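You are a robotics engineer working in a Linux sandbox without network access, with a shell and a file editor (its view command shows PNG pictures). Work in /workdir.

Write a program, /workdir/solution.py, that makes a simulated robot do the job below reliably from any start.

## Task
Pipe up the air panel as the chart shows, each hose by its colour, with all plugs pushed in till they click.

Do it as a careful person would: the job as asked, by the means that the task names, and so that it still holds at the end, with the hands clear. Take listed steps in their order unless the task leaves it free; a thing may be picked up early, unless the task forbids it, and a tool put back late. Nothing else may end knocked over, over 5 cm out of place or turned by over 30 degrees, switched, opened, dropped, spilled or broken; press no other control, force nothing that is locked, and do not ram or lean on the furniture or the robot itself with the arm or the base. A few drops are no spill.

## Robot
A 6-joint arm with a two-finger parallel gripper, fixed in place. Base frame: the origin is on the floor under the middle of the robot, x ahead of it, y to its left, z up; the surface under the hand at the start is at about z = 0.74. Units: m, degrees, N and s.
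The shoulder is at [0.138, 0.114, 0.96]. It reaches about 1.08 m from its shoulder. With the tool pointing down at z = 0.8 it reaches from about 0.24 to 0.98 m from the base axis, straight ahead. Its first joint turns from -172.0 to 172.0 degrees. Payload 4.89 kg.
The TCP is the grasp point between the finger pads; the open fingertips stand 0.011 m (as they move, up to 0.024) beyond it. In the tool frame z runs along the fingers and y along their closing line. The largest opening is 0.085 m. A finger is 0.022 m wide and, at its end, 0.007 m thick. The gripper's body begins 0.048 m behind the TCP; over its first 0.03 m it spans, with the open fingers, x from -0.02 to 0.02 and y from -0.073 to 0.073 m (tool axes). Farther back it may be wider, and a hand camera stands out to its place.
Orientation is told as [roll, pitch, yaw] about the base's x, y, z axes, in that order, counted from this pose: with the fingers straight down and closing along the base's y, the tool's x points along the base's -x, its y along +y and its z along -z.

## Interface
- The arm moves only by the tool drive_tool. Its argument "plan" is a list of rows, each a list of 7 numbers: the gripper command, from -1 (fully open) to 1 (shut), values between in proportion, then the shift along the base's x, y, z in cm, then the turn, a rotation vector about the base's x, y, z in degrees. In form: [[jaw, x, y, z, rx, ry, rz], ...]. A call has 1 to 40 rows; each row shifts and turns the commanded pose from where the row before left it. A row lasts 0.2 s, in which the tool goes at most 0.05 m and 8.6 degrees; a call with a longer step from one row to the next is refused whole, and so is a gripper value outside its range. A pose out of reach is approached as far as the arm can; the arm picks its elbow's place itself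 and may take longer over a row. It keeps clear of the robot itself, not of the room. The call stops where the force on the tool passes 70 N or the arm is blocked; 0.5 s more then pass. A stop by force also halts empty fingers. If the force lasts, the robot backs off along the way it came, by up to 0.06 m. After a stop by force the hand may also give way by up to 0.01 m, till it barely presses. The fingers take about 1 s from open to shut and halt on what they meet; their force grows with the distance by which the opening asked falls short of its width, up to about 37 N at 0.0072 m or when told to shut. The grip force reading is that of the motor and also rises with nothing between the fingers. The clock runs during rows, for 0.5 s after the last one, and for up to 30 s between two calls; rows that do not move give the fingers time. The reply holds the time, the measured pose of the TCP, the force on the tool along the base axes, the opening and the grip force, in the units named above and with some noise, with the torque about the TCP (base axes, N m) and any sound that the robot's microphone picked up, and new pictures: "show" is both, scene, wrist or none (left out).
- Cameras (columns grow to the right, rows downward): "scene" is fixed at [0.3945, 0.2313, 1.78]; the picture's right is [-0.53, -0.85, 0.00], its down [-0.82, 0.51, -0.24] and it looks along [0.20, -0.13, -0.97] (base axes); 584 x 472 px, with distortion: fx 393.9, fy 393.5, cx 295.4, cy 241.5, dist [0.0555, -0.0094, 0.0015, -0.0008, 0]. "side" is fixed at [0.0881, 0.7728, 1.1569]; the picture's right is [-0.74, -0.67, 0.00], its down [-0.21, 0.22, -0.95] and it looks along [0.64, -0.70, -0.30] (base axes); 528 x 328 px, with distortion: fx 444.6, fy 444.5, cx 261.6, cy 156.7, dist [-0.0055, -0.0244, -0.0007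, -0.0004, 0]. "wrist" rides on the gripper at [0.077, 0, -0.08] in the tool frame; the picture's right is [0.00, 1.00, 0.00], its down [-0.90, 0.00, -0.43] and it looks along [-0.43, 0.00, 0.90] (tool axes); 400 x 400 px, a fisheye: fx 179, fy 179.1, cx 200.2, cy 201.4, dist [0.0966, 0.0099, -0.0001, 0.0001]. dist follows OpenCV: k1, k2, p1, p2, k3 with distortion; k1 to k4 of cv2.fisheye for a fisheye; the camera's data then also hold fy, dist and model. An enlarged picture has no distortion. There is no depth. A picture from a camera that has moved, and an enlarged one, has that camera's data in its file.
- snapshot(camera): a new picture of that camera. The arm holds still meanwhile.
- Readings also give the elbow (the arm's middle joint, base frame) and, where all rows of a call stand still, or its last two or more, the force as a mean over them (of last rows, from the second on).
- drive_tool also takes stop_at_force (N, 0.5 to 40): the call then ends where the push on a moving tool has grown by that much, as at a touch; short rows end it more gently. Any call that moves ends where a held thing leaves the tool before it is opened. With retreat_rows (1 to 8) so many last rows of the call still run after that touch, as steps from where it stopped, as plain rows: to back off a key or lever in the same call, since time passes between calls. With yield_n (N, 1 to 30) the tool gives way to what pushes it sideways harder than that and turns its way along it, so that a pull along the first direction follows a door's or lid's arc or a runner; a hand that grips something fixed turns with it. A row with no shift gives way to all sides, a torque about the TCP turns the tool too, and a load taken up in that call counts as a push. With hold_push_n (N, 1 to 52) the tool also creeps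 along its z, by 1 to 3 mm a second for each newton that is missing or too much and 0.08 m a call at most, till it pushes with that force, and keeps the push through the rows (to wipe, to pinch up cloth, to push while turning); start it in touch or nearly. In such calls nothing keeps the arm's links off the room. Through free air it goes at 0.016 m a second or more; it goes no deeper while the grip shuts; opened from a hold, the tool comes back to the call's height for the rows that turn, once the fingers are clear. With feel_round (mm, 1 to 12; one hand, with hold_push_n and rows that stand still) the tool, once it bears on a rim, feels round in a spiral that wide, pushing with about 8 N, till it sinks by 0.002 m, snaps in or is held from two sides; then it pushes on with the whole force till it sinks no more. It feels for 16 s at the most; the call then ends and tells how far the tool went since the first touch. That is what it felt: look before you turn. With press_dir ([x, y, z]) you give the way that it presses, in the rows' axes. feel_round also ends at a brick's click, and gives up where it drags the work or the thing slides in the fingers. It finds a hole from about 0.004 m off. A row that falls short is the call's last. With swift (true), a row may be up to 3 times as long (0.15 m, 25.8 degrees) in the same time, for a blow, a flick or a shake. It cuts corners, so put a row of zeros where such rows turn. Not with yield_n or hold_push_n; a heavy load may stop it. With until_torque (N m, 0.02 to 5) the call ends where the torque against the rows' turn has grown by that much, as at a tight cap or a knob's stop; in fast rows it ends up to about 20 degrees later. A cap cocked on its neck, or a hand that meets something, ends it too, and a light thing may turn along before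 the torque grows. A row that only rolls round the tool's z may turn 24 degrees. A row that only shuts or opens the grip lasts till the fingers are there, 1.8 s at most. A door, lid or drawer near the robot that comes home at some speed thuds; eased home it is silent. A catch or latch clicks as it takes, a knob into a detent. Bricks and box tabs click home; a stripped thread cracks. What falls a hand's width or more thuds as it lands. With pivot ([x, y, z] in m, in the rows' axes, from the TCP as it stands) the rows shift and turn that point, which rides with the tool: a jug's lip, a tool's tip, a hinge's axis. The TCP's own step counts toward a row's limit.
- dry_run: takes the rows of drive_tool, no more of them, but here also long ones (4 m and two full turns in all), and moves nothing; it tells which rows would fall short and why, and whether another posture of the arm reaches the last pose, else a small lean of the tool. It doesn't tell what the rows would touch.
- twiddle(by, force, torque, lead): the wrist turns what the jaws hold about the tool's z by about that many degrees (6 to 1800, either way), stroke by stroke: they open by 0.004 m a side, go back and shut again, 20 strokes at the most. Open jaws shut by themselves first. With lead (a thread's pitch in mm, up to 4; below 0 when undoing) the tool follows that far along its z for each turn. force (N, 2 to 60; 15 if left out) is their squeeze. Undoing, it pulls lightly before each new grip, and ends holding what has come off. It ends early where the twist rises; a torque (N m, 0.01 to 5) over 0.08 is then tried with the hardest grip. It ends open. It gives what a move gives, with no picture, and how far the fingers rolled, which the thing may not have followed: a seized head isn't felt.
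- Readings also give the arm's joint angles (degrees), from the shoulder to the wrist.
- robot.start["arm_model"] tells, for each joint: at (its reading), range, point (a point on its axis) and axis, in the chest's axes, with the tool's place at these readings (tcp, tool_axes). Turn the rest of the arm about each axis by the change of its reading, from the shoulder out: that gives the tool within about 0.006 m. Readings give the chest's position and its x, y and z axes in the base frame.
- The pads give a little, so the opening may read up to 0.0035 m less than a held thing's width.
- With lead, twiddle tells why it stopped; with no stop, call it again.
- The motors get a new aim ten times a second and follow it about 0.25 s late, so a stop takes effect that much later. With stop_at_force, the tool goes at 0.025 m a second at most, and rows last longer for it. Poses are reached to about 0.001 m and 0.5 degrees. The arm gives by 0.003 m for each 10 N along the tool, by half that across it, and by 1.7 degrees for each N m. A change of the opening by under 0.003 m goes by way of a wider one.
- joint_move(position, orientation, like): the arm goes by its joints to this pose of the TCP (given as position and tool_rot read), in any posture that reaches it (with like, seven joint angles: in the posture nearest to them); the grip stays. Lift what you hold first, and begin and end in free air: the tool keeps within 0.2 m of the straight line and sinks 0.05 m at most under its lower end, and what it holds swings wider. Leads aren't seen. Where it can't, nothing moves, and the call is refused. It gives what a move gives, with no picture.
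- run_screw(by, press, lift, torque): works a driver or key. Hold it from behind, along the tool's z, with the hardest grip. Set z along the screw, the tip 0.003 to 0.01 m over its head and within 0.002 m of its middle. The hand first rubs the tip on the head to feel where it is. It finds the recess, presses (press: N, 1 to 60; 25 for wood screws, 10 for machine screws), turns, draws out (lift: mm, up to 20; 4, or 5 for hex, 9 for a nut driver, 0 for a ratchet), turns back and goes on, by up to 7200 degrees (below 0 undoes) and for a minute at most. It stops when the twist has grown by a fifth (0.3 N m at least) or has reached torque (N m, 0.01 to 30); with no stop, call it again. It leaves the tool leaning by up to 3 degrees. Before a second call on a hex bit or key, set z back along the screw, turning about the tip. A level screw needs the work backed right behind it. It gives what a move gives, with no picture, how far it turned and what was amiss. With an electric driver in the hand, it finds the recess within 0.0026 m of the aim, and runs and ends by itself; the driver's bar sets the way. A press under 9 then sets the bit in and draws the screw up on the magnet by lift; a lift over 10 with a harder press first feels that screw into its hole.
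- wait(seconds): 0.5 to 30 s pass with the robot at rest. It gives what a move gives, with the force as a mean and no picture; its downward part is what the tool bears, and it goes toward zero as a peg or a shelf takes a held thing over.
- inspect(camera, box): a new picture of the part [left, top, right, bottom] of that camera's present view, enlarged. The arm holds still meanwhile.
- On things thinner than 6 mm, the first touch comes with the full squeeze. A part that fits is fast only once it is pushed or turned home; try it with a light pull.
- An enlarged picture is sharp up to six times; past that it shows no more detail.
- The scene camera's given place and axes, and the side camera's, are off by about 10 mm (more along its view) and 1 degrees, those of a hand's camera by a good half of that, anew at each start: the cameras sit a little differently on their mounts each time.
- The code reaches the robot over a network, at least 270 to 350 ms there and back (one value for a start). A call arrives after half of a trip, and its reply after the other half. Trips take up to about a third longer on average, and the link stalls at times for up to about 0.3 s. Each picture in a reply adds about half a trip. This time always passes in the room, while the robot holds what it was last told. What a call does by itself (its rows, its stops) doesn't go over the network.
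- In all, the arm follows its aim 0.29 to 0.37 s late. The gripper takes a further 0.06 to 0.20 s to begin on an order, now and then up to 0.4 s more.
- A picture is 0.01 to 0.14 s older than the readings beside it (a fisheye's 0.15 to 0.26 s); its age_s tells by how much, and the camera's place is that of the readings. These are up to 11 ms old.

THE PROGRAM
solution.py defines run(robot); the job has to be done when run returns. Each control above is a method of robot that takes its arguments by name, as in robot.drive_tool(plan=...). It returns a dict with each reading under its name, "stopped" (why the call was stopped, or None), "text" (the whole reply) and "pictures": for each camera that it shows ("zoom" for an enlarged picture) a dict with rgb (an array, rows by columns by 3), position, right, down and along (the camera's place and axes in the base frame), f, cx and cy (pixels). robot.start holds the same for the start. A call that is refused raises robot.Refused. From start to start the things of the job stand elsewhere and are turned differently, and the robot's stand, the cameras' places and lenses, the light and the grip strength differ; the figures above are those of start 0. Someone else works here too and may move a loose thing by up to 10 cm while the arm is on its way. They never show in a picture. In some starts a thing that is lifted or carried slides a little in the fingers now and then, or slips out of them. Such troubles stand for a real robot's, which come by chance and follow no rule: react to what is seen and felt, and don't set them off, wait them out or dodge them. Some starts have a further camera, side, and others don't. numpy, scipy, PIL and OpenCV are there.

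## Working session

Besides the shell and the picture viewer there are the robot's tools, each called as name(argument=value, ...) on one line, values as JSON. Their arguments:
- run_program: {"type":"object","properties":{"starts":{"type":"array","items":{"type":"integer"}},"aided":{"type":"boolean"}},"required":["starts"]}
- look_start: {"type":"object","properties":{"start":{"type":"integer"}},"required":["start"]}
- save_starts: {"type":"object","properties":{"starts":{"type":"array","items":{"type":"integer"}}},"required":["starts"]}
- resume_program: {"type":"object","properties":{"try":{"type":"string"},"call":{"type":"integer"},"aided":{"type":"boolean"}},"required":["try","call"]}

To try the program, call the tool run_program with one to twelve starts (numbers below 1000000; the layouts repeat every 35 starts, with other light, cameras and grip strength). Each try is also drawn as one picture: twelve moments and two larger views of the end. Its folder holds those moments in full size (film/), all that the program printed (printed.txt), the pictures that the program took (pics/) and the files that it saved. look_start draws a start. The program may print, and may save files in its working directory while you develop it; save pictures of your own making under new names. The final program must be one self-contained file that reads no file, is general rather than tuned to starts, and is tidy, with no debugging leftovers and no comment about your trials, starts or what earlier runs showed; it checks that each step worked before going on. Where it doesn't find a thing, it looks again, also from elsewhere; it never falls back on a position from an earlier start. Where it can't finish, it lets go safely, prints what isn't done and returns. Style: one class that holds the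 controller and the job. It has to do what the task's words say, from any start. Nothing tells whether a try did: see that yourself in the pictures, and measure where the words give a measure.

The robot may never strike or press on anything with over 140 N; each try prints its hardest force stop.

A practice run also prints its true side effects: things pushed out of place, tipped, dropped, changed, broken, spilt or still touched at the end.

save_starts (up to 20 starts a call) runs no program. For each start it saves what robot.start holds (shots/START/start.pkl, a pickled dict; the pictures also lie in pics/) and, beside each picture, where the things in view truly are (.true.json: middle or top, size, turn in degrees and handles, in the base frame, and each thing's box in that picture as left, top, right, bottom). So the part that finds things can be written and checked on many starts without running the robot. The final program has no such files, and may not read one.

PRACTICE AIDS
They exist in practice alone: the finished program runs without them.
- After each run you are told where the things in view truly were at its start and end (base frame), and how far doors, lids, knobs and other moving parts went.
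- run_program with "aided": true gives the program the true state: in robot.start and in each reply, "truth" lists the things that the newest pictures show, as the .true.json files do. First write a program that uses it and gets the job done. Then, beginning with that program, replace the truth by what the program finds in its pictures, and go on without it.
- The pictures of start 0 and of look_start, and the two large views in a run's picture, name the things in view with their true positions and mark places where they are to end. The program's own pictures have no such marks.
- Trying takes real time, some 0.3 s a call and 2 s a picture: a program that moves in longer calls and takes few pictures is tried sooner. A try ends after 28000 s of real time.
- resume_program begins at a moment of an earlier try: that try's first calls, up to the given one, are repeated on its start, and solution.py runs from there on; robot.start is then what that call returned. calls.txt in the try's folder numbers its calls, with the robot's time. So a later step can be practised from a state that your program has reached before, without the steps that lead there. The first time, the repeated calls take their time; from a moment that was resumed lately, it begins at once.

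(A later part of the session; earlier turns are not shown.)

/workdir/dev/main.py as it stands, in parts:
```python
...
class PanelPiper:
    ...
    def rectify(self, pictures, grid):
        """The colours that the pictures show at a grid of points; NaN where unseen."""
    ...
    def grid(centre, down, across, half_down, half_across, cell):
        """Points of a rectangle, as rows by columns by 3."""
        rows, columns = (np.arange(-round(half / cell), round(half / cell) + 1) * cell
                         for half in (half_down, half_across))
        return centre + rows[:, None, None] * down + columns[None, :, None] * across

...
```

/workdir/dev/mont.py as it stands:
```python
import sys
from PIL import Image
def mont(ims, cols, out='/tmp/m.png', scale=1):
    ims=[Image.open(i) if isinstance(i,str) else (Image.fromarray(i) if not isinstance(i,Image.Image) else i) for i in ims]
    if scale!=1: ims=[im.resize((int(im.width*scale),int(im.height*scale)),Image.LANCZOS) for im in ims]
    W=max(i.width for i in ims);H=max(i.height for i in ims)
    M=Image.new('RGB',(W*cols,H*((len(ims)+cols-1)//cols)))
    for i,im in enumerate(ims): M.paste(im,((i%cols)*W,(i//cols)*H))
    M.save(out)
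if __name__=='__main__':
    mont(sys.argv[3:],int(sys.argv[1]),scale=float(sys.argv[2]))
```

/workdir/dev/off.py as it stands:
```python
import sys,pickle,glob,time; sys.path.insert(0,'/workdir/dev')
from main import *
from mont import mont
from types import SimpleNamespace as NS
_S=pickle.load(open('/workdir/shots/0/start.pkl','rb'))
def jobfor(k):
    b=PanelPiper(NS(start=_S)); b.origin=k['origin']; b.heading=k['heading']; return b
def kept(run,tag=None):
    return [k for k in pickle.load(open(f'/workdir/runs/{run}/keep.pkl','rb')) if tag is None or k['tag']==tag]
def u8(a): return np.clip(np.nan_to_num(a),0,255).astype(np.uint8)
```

View /tmp/m.png

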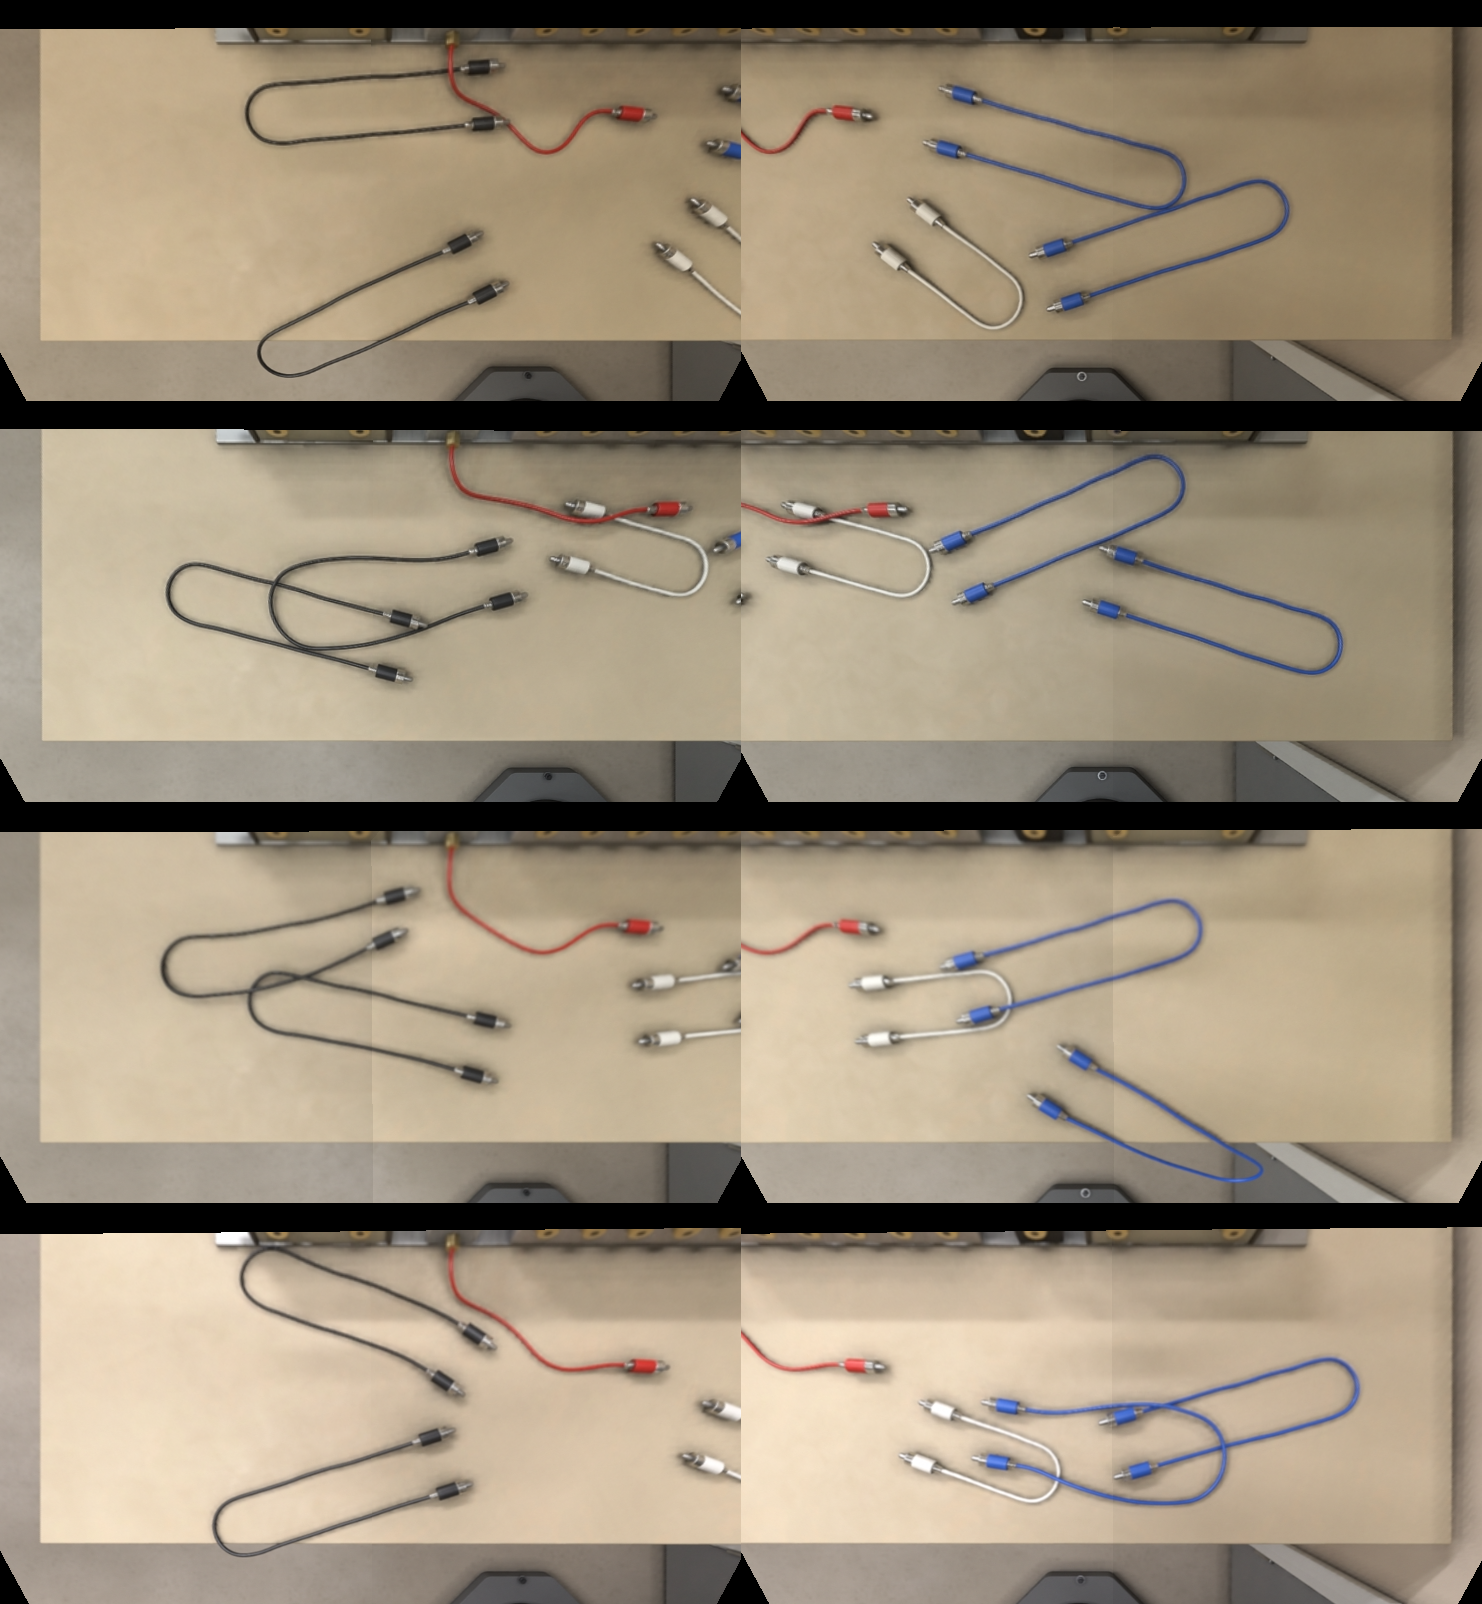

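```bash
cd /workdir/dev; cat > t10.py <<'E'
from off import *
def colours(image, cell):
    seen=~np.isnan(image[...,0])
    im=np.where(seen[...,None],image,np.nanmedian(image,axis=(0,1)))
    k=max(1,round(0.002/cell))
    small=im[::k,::k].astype(np.uint8)
    table=cv2.resize(cv2.medianBlur(np.ascontiguousarray(small),31),im.shape[1::-1]).astype(np.float32)
    r,g,b=np.moveaxis(np.log((im+10)/(table+10)),-1,0)
    return r,g,b
out=[]
for s,i,c0 in ((13,1,420),(27,1,380),(25,0,0),(32,1,300),(5,1,380),(16,0,100)):
    k=kept(f'009_start{s}')[i]
    b=jobfor(k); g=b.grid(np.array([-0.15,k['middle'],0.005]),X,Y,0.17,0.37,0.001)
    im=b.rectify(k['pictures'],g); r,gr,bl=colours(im,0.001)
    sl=(slice(60,300),slice(c0,c0+320))
    out+=[u8(im)[sl],u8(128+bl*250)[sl],u8(128+(bl-r)*350)[sl],u8(200+(r+gr+bl)/3*120)[sl]]
mont(out,4)
E
python3 t10.py
```

```text
(no output)
```

View /tmp/m.png

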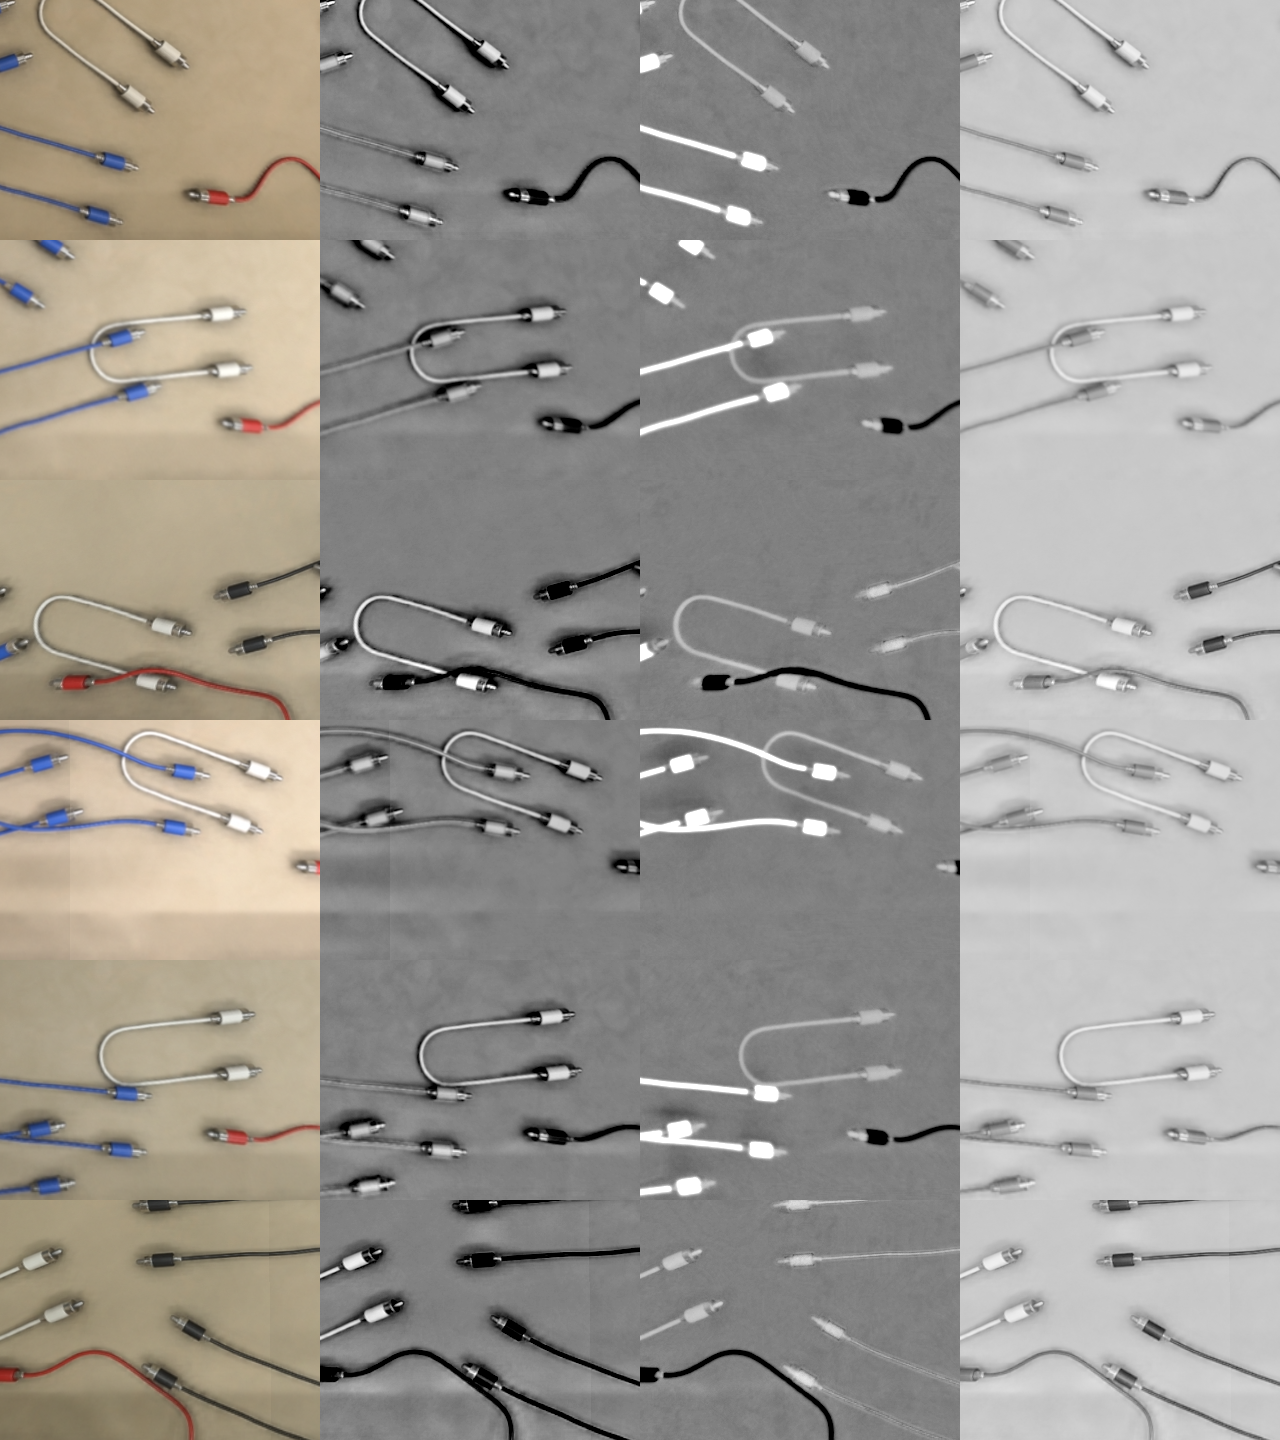

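```bash
cd /workdir; cat dev/main.py
```

```text
"""Pipes up the air panel: finds the sockets, traces the hoses and plugs them in."""
import cv2
import numpy as np
from scipy import ndimage
from scipy.optimize import least_squares
from scipy.spatial.transform import Rotation

# The panel frame has its origin on the table under the mouth of port P, x into
# the sockets, y along the row of sockets and z up. Lengths are in metres.
PORTS = {"STOP OUT": 0.245, "STOP IN": 0.170, "P": 0.0, "1": -0.042, "2": -0.084,
         "3": -0.126, "4": -0.168, "5": -0.210, "VAC": -0.290, "LIFT UP": -0.365,
         "LIFT DOWN": -0.470}
PORT_HEIGHT = 0.040
TABLE_HEIGHT = 0.74

FINGERS_DOWN = np.diag([-1.0, 1.0, -1.0])
CAMERA_IN_TOOL = np.array([0.077, 0.0, -0.08])
FULL_OPENING = 0.085
X, Y, Z = np.eye(3)


class PanelPiper:
    """The controller of the arm and the job it does."""

    def __init__(self, robot):
        self.robot = robot
        self.reply = robot.start
        self.origin = np.zeros(3)
        self.heading = 0.0
        self.camera_error = np.zeros(6)
        self.jaw = -1.0
        self.aim = np.array(robot.start["position"], float)
        self.angles = np.array(robot.start["tool_rot"], float)
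        wrist = robot.start["pictures"]["wrist"]
        tool = self.rotation(self.angles)
        self.lens = wrist
        self.lens_axes = self.camera_axes(wrist) @ tool
        self.reading_bias = self.aim + tool @ CAMERA_IN_TOOL - wrist["position"]

    # ---------------------------------------------------------------- frames

    @staticmethod
    def rotation(angles):
        """The tool's axes, as columns, for [roll, pitch, yaw] in degrees."""
        return Rotation.from_euler("xyz", angles, degrees=True).as_matrix() @ FINGERS_DOWN

    @staticmethod
    def spin(degrees):
        return Rotation.from_euler("z", degrees, degrees=True).as_matrix()

    def to_base(self, points):
        return np.asarray(points) @ self.spin(self.heading).T + self.origin

    def to_panel(self, points):
        return (np.asarray(points) - self.origin) @ self.spin(self.heading)

    @staticmethod
    def mouth(port):
        return np.array([0.0, PORTS[port], PORT_HEIGHT])

    # ---------------------------------------------------------------- motion

    def tcp(self):
        """The measured place of the TCP in the panel frame."""
        return self.to_panel(self.reply["position"] - self.reading_bias)

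    def rows(self, poses, step, turn):
        """Rows that lead from the commanded pose through these (place, angles)."""
        rows, aim, angles = [], self.aim, self.angles
        for place, lean in poses:
            goal = self.to_base(place) + self.reading_bias
            goal_angles = np.asarray(lean, float) + self.heading * Z
            swing = goal_angles - angles
            count = int(max(np.linalg.norm(goal - aim) / step, np.abs(swing).sum() / turn)) + 1
            for k in range(count):
                before, after = (self.rotation(angles + swing * j / count) for j in (k, k + 1))
                twist = Rotation.from_matrix(after @ before.T).as_rotvec(degrees=True)
                rows.append([self.jaw, *((goal - aim) * 100 / count).tolist(), *twist.tolist()])
            aim, angles = goal, goal_angles
        return rows, aim, angles

    def move(self, *poses, step=0.04, **options):
        """Goes through the poses; False if the arm stopped or fell short."""
        rows, aim, angles = self.rows(poses, step, 8.0)
        done = 0
        while done < len(rows):
            self.reply = self.robot.drive_tool(plan=rows[done:done + 40], **options)
            done += 40
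            if self.reply["stopped"] or "short" in self.reply["text"]:
                self.adopt_pose()
                return False
        self.aim, self.angles = aim, angles
        return True

    def adopt_pose(self):
        """After a stop, takes the measured pose as the commanded one."""
        self.aim = np.array(self.reply["position"], float)
        self.angles = np.array(self.reply["tool_rot"], float)

    def set_opening(self, width):
        self.jaw = 1.0 - 2.0 * width / FULL_OPENING
        self.reply = self.robot.drive_tool(plan=[[self.jaw, 0, 0, 0, 0, 0, 0]])

    # --------------------------------------------------------------- cameras

    @staticmethod
    def camera_axes(picture):
        return np.array([picture["right"], picture["down"], picture["along"]], float)

    def corrected(self, picture, error):
        """A picture of the hand camera with the error of its mount taken out."""
        axes = self.camera_axes(picture)
        right, down, along = Rotation.from_rotvec(error[3:]).as_matrix().T @ axes
        return dict(picture, position=picture["position"] + error[:3] @ axes,
                    right=right, down=down, along=along)

    def project(self, picture, points):
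        """Pixels at which a picture shows points of the panel frame."""
        seen = (self.to_base(points) - picture["position"]) @ self.camera_axes(picture).T
        depth = np.maximum(seen[..., 2:], 1e-6)
        flat = seen[..., :2] / depth
        radius = np.linalg.norm(flat, axis=-1, keepdims=True) + 1e-12
        if picture.get("model") == "fisheye":
            angle = np.arctan(radius)
            flat = flat / radius * angle * np.polyval([*picture["dist"][::-1], 1.0], angle ** 2)
        elif picture.get("model") == "radial":
            flat = flat * np.polyval([picture["dist"][1], picture["dist"][0], 1.0],
                                     np.minimum(radius, 1.5) ** 2)
        return flat * [picture["f"], picture.get("fy", picture["f"])] + [picture["cx"], picture["cy"]]

    def rectify(self, pictures, grid):
        """The colours that the pictures show at a grid of points; NaN where unseen."""
        image = np.full(grid.shape, np.nan, np.float32)
        best = np.zeros(grid.shape[:2])
        for picture in pictures:
            pixels = self.project(picture, grid).astype(np.float32)
            size = np.array(picture["rgb"].shape[1::-1]) - 1
            inside = np.minimum(pixels, size - pixels).min(axis=-1)
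            colours = cv2.remap(picture["rgb"], pixels[..., 0], pixels[..., 1], cv2.INTER_LINEAR)
            better = inside > best
            image[better], best[better] = colours[better], inside[better]
        return image

    @staticmethod
    def grid(centre, down, across, half_down, half_across, cell):
        """Points of a rectangle, as rows by columns by 3."""
        rows, columns = (np.arange(-round(half / cell), round(half / cell) + 1) * cell
                         for half in (half_down, half_across))
        return centre + rows[:, None, None] * down + columns[None, :, None] * across

    def zoom(self, points):
        """An enlarged picture of the hand camera that covers these points, as it is given."""
        tool = self.rotation(self.reply["tool_rot"])
        right, down, along = self.lens_axes @ tool.T
        place = self.reply["position"] - self.reading_bias + tool @ CAMERA_IN_TOOL
        view = dict(self.lens, position=place, right=right, down=down, along=along)
        pixels = self.project(self.corrected(view, self.camera_error), points).reshape(-1, 2)
        size = np.array(self.lens["rgb"].shape[1::-1])
        low = np.clip(pixels.min(axis=0), 0, size - 30)
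        high = np.clip(pixels.max(axis=0), low + 30, size)
        box = [int(value) for value in (*low, *high)]
        return self.robot.inspect(camera="wrist", box=box)["pictures"]["zoom"]

    def look(self, points):
        return self.corrected(self.zoom(points), self.camera_error)

    def place_camera(self, place, angles):
        """Brings the hand camera to a place and lets the arm come to rest."""
        pose = (place - self.rotation(angles) @ CAMERA_IN_TOOL, angles)
        return self.move(pose, pose)

    # ------------------------------------------------------------- the panel

    def match_sockets(self, pictures, centre, reach, turns, cell):
        """Sets the panel frame to where the row of brass sockets shows best.

        Returns how many of the sockets show there.
        """
        grid = self.grid(np.array([*centre[:2], PORT_HEIGHT]), X, Y, *reach, cell)
        image = self.rectify(pictures, grid)
        red, green, blue = np.moveaxis(np.nan_to_num(image) + 8, -1, 0)
        warmth = np.log(np.minimum(red, green) / blue)
        warmth = np.maximum(warmth, np.median(warmth[red > 8]))
        brass = (ndimage.gaussian_filter(warmth, 0.004 / cell)
                 - ndimage.gaussian_filter(warmth, 0.012 / cell))
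        brass = np.tanh(brass / 0.08).astype(np.float32)
        along = np.array(list(PORTS.values()))
        best = (-np.inf,)
        for turn in turns:
            offsets = np.outer(along, self.spin(turn)[:2, 1]) / cell
            shifted = [cv2.warpAffine(brass, np.array([[1, 0, -column], [0, 1, -row]]),
                                      brass.shape[::-1]) for row, column in offsets]
            total = sum(shifted)
            peak = np.unravel_index(np.argmax(total), total.shape)
            if total[peak] > best[0]:
                best = (total[peak], grid[peak], turn, sum(s[peak] > 0.25 for s in shifted))
        _, place, turn, count = best
        self.origin = self.to_base(place - PORT_HEIGHT * Z)
        self.heading += turn
        return count

    def find_bores(self, picture, reach):
        """Pixels of the bores that show near where they are expected, by port."""
        cell = 0.0004
        radius = np.linalg.norm(self.grid(np.zeros(3), Z, Y, 0.0068, 0.0068, cell), axis=-1)
        template = np.clip((radius - 0.0030) / 0.0008 + 0.5, 0, 1).astype(np.float32)
        disc = (radius < 0.0068).astype(np.float32)
        found = {}
        for port in PORTS:
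            grid = self.grid(self.mouth(port), Z, Y, reach + 0.007, reach + 0.007, cell)
            image = self.rectify([picture], grid)
            if np.isnan(image[tuple(np.array(grid.shape[:2]) // 2)]).any():
                continue
            shade = np.nan_to_num(image[..., 0] - 0.5 * image[..., 2])
            match = np.nan_to_num(cv2.matchTemplate(shade, template, cv2.TM_CCOEFF_NORMED, mask=disc),
                                  posinf=0)
            match[ndimage.maximum_filter(np.isnan(image[..., 0]), len(disc))
                  [len(disc) // 2:, len(disc) // 2:][:len(match), :len(match)]] = 0
            if match.max() < 0.8:
                continue
            weight = np.maximum(match - 0.85 * match.max(), 0)
            row, column = np.array(ndimage.center_of_mass(weight)) + len(disc) // 2
            found[port] = self.project(picture, grid[0, 0] + cell * (row * Z + column * Y))
        return found

    def adjust(self, sightings):
        """Fits the panel frame and the camera's mount to the bores seen; gives the miss in pixels."""
        def misses(values):
            self.camera_error, self.origin, self.heading = values[:6], values[6:9], np.degrees(values[9])
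            errors = [self.project(self.corrected(picture, self.camera_error), self.mouth(port)) - pixel
                      for picture, bores in sightings for port, pixel in bores.items()]
            return np.r_[np.ravel(errors), values[:3] / 0.02, values[3:6] / 0.03]

        guess = np.r_[self.camera_error, self.origin, np.radians(self.heading)]
        fit = least_squares(misses, guess, x_scale=1e-3, loss="soft_l1", f_scale=0.5)
        return float(np.percentile(np.abs(misses(fit.x)[:-6]), 90))

    def calibrate(self):
        """Measures the panel from near by, and with it the hand camera's own place."""
        pictures = []
        for middle in (0.17, -0.11, -0.38):
            target = np.array([0.0, middle, PORT_HEIGHT])
            self.place_camera(target + [-0.23, 0, 0.15], [0, -35, 0])
            pictures.append(self.zoom([target - 0.14 * Y, target + 0.14 * Y]))
        views = [self.corrected(picture, self.camera_error) for picture in pictures]
        if self.match_sockets(views, -0.11 * Y, (0.08, 0.46), np.arange(-4, 4.1, 0.25), 0.001) < 9:
            return False
        sightings = [(picture, self.find_bores(view, 0.012)) for picture, view in zip(pictures, views)]
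        if sum(len(bores) for _, bores in sightings) < 8:
            return False
        self.adjust(sightings)
        target = np.array([0.0, -0.105, PORT_HEIGHT])
        for offset, angles in (([-0.14, 0.0, 0.11], [0, 0, 0]),
                               ([-0.16, -0.06, 0.13], [0, -25, 35]),
                               ([-0.16, 0.07, 0.13], [-30, -30, -20]),
                               ([-0.16, 0.06, 0.13], [0, -25, -55]),
                               ([-0.16, -0.07, 0.13], [30, -30, 20])):
            self.place_camera(target + offset, angles)
            picture = self.zoom([target - 0.085 * Y, target + 0.085 * Y])
            sightings.append((picture, self.find_bores(self.corrected(picture, self.camera_error), 0.012)))
            miss = self.adjust(sightings)
        print("calib", [len(b) for _, b in sightings], round(miss, 2), np.round(self.camera_error * 1000, 1), np.round(self.origin, 4), round(self.heading, 2))  #DEV
        return miss < 1.0 and sum(bool(bores) for _, bores in sightings) >= 6

    def find_panel(self):
        """Looks for the panel with the fixed camera, then with the hand camera from several places."""
        for side in (None, 0.2, -0.1, 0.45):
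            self.origin, self.heading = TABLE_HEIGHT * Z, 0.0
            self.camera_error = np.zeros(6)
            if side is None:
                picture = self.robot.start["pictures"]["scene"]
            else:
                self.place_camera(np.array([0.45, side, 0.38]), [0, -20, 0])
                picture = self.robot.snapshot(camera="wrist")["pictures"]["wrist"]
            count = self.match_sockets([picture], 0.7 * X, (0.5, 0.9), np.arange(-45, 45.1, 0.75), 0.003)
            if count >= 8 and self.calibrate():
                return True
        return False

    def survey(self, middle):
        self.place_camera(np.array([-0.19, middle, 0.38]), [0, 0, 0])
        return [self.look(self.grid(np.array([-0.15, middle + side, 0.0]), X, Y, 0.17, 0.17, 0.17))
                for side in (-0.17, 0.17)]
```

```bash
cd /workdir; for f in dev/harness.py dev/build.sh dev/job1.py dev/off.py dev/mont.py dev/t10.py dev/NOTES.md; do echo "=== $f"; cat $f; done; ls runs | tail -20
```

```text
=== dev/harness.py


# ---- development harness
import pickle as _pickle, traceback as _tb, builtins as _bi
_LOG = open('log.txt', 'w'); KEEP = []
def print(*a, **k):
    _bi.print(*a, file=_LOG, flush=True)
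    if a and isinstance(a[0], str) and a[0].startswith(('Not', 'All', 'calib', 'DONE')): _bi.print(*a)
def keep(tag, job, **data):
    KEEP.append(dict(tag=tag, origin=job.origin.copy(), heading=job.heading, call=job.robot.n, **data))
class _Logged:
    def __init__(s, robot): s._r = robot; s.start = robot.start; s.Refused = robot.Refused; s.n = 0
    def __getattr__(s, name):
        def call(**kw):
            r = getattr(s._r, name)(**kw); s.n += 1
            if name == 'drive_tool':
                extra = [l for l in r['text'].split('\n') if not l.startswith(('t:','position','tool_rot','force:','torque','opening','grip_force','joint','elbow','chest','mean'))]
                print(f"   #{s.n} t{r['t']} n{len(kw['plan'])} p{r['position']} r{r['tool_rot']} F{r['force']} o{r['opening']} e{r['joint angles'][3]}", str(extra or '')[:200])
            else: print(f"   #{s.n} {name}", r['text'][:110] if name == 'dry_run' else '')
            return r
        return call
def run(robot):
    job = PanelPiper(_Logged(robot))
    try: develop(job)
    except Exception:
        print(_tb.format_exc()); _bi.print(_tb.format_exc()[-600:])
    finally: _pickle.dump(KEEP, open('keep.pkl', 'wb'))
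=== dev/build.sh
#!/bin/bash
cd /workdir; cat dev/main.py dev/harness.py ${1:-dev/job.py} > solution.py; python3 -m py_compile solution.py
=== dev/job1.py
def develop(job):
    assert job.find_panel()
    for m in (0.16,-0.36):
        keep('survey',job,pictures=job.survey(m),middle=m)
=== dev/off.py
import sys,pickle,glob,time; sys.path.insert(0,'/workdir/dev')
from main import *
from mont import mont
from types import SimpleNamespace as NS
_S=pickle.load(open('/workdir/shots/0/start.pkl','rb'))
def jobfor(k):
    b=PanelPiper(NS(start=_S)); b.origin=k['origin']; b.heading=k['heading']; return b
def kept(run,tag=None):
    return [k for k in pickle.load(open(f'/workdir/runs/{run}/keep.pkl','rb')) if tag is None or k['tag']==tag]
def u8(a): return np.clip(np.nan_to_num(a),0,255).astype(np.uint8)
=== dev/mont.py
import sys
from PIL import Image
def mont(ims, cols, out='/tmp/m.png', scale=1):
    ims=[Image.open(i) if isinstance(i,str) else (Image.fromarray(i) if not isinstance(i,Image.Image) else i) for i in ims]
    if scale!=1: ims=[im.resize((int(im.width*scale),int(im.height*scale)),Image.LANCZOS) for im in ims]
    W=max(i.width for i in ims);H=max(i.height for i in ims)
    M=Image.new('RGB',(W*cols,H*((len(ims)+cols-1)//cols)))
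    for i,im in enumerate(ims): M.paste(im,((i%cols)*W,(i//cols)*H))
    M.save(out)
if __name__=='__main__':
    mont(sys.argv[3:],int(sys.argv[1]),scale=float(sys.argv[2]))
=== dev/t10.py
from off import *
def colours(image, cell):
    seen=~np.isnan(image[...,0])
    im=np.where(seen[...,None],image,np.nanmedian(image,axis=(0,1)))
    k=max(1,round(0.002/cell))
    small=im[::k,::k].astype(np.uint8)
    table=cv2.resize(cv2.medianBlur(np.ascontiguousarray(small),31),im.shape[1::-1]).astype(np.float32)
    r,g,b=np.moveaxis(np.log((im+10)/(table+10)),-1,0)
    return r,g,b
out=[]
for s,i,c0 in ((13,1,420),(27,1,380),(25,0,0),(32,1,300),(5,1,380),(16,0,100)):
    k=kept(f'009_start{s}')[i]
    b=jobfor(k); g=b.grid(np.array([-0.15,k['middle'],0.005]),X,Y,0.17,0.37,0.001)
    im=b.rectify(k['pictures'],g); r,gr,bl=colours(im,0.001)
    sl=(slice(60,300),slice(c0,c0+320))
    out+=[u8(im)[sl],u8(128+bl*250)[sl],u8(128+(bl-r)*350)[sl],u8(200+(r+gr+bl)/3*120)[sl]]
mont(out,4)
=== dev/NOTES.md
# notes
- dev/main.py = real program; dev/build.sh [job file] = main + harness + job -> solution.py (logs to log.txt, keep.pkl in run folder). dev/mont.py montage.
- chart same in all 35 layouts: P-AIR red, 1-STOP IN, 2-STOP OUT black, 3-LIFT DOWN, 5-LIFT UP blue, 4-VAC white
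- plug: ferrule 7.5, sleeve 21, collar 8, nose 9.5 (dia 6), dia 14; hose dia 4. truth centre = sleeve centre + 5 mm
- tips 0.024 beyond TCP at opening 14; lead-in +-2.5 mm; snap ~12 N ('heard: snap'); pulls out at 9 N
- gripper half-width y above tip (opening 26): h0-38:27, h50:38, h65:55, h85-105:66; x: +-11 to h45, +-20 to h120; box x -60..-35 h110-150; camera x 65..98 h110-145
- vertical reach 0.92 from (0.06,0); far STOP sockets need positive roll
003_start0
004_start0
005_start0
006_start0
007_start0
008_start1
008_start13
008_start4
008_start8
009_start0
009_start13
009_start16
009_start18
009_start25
009_start27
009_start29
009_start32
009_start35
009_start5
```

```bash
cd /workdir/dev; cat > t11.py <<'E'
from off import *
out=[]
for s in (0,5,13,16,18,25,27,29,32,35):
    ks=kept(f'009_start{s}')
    b=jobfor(ks[0]); g=b.grid(np.array([-0.16,-0.10,0.005]),-X,-Y,0.20,0.62,0.001)
    im=b.rectify(ks[0]['pictures']+ks[1]['pictures'],g)
    out.append(u8(im))
mont(out[:4],1,out='/tmp/m.png')
mont(out[4:8],1,out='/tmp/m2.png')
E
python3 t11.py
```

```text
(no output)
```

View /tmp/m.png

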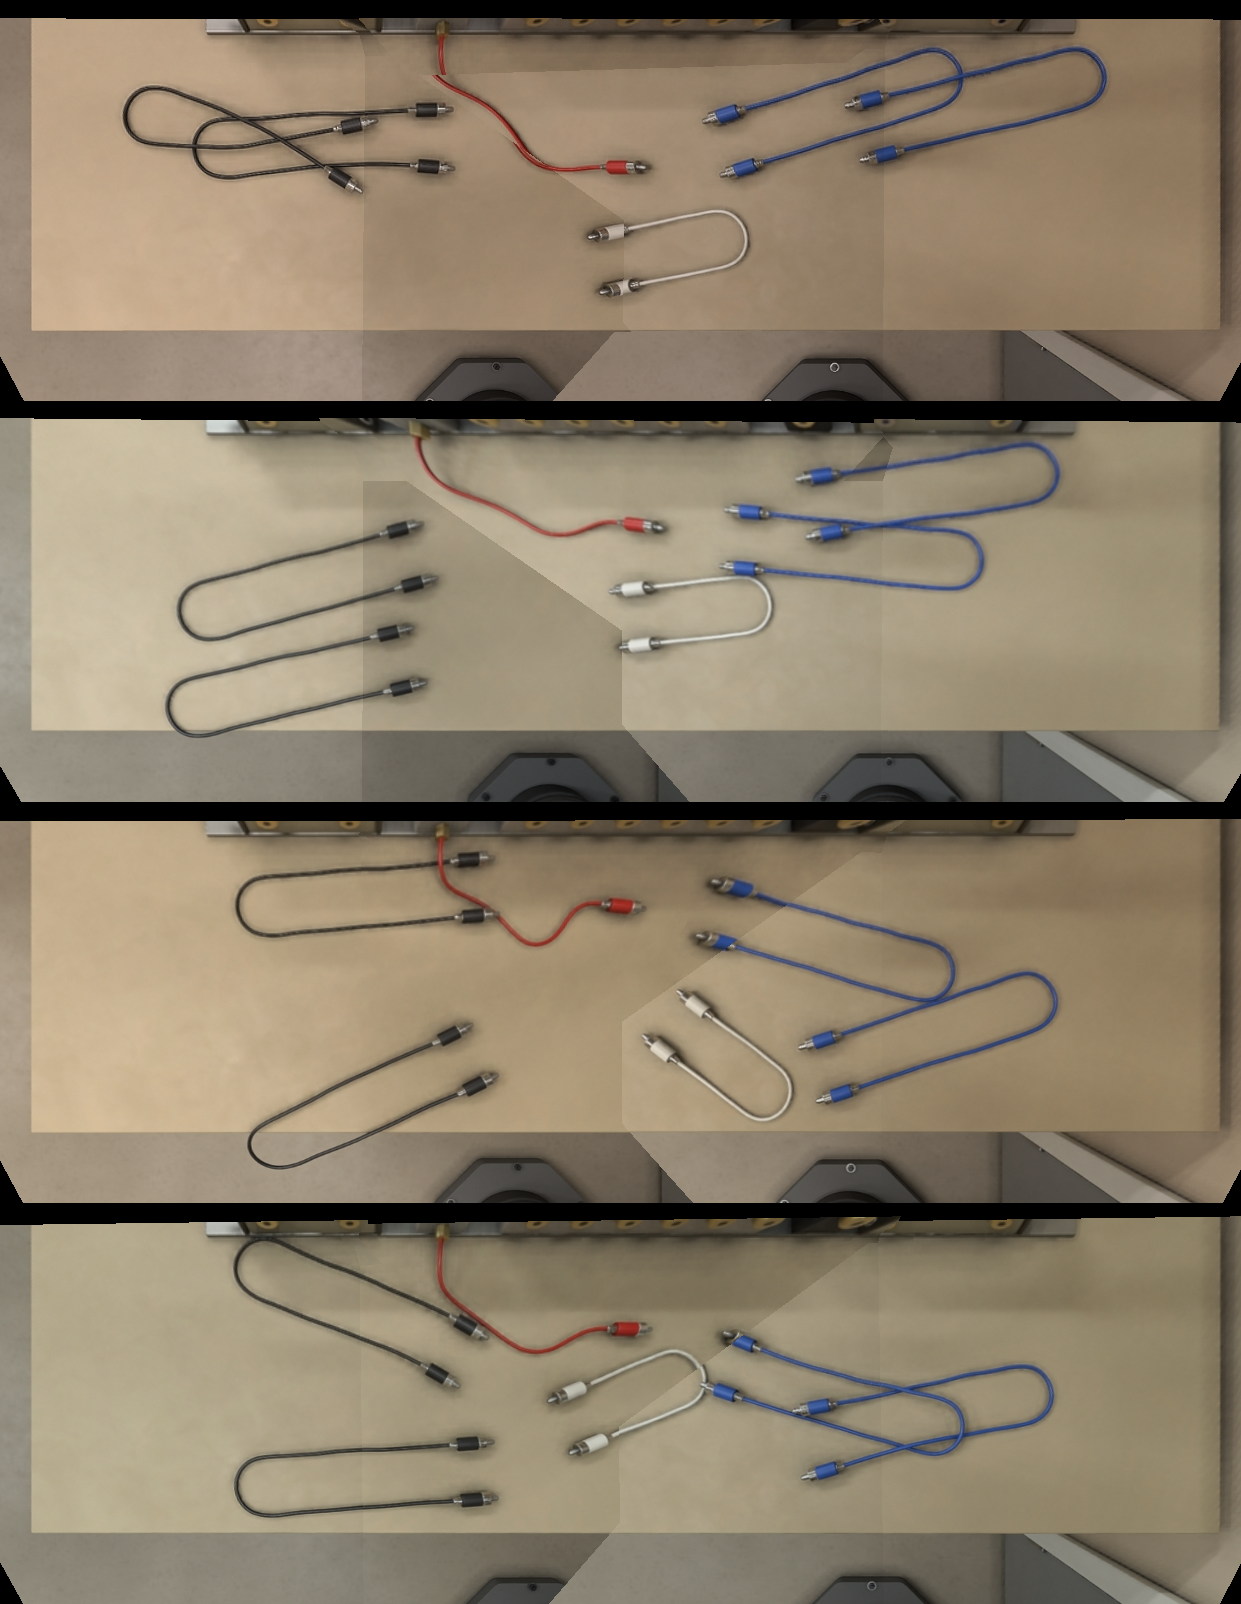

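View /tmp/m2.png

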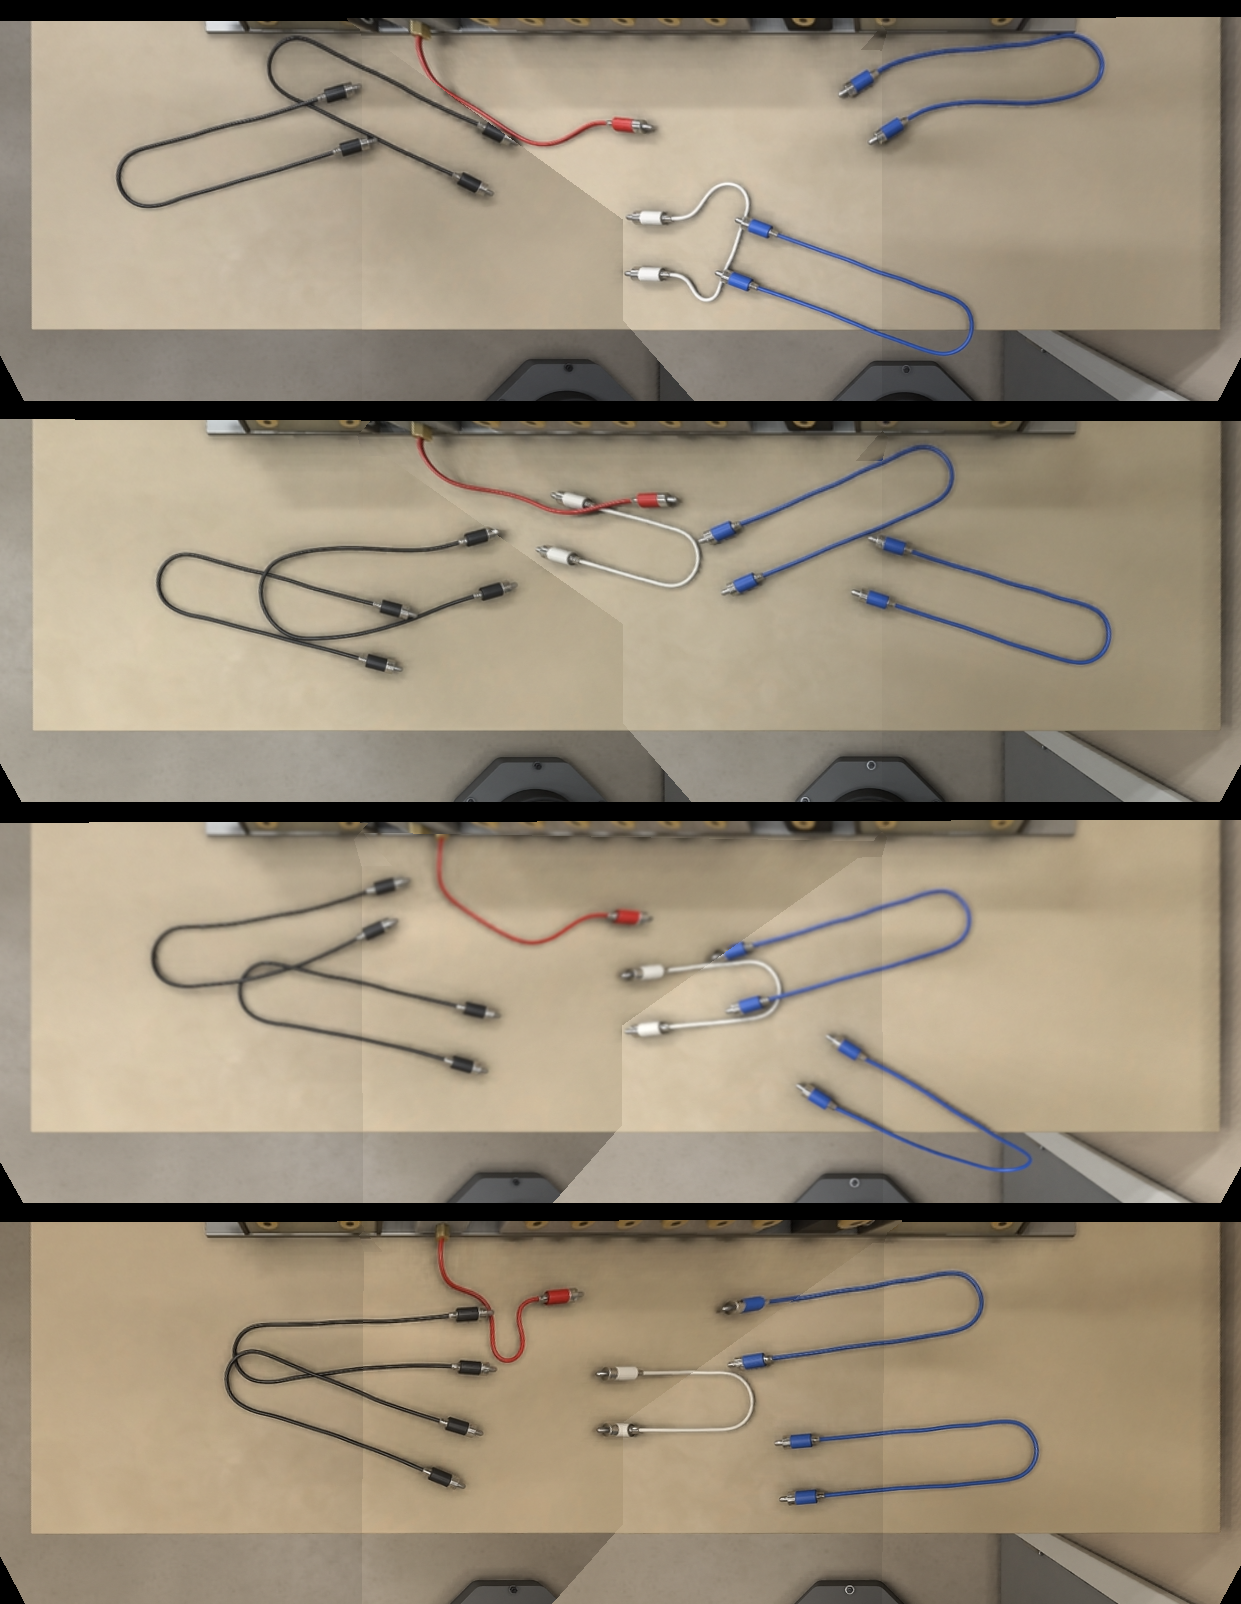

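```bash
cd /workdir/dev; cat > t12.py <<'E'
from off import *
out=[]
# (start, view, px, py) in the montage coordinates above
P=[(0,0,428,110),(0,0,343,180),(0,0,352,126),(0,0,625,168),(0,1,612,233),(0,1,725,115),(0,1,885,155),
   (27,0,385,85),(27,0,475,208),(27,1,650,170),(27,1,748,202),(18,0,493,132),(18,0,352,147),(25,0,572,99),(25,1,722,131),(29,0,467,111),(29,1,625,170),(5,0,400,128),(5,1,632,188),(5,1,745,167)]
for s,v,px,py in P:
    k=kept(f'009_start{s}')[v]; b=jobfor(k)
    c=np.array([0.04-py*0.001,0.52-px*0.001,0.007])
    g=b.grid(c,-X,-Y,0.025,0.045,0.00025)
    out.append(u8(b.rectify(k['pictures'],g)))
mont(out,4)
E
python3 t12.py; ls ../runs/007_start0/pics ../runs/006_start0/pics | head -80
```

```text
../runs/006_start0/pics:
101_wrist.json
101_wrist.png
102_zoom.json
102_zoom.png

../runs/007_start0/pics:
000_scene.json
000_scene.png
000_side.json
000_side.png
000_wrist.json
000_wrist.png
005_side.json
005_side.png
006_zoom.json
006_zoom.png
010_side.json
010_side.png
011_zoom.json
011_zoom.png
016_zoom.json
016_zoom.png
020_zoom.json
020_zoom.png
023_zoom.json
023_zoom.png
027_zoom.json
027_zoom.png
031_zoom.json
031_zoom.png
```

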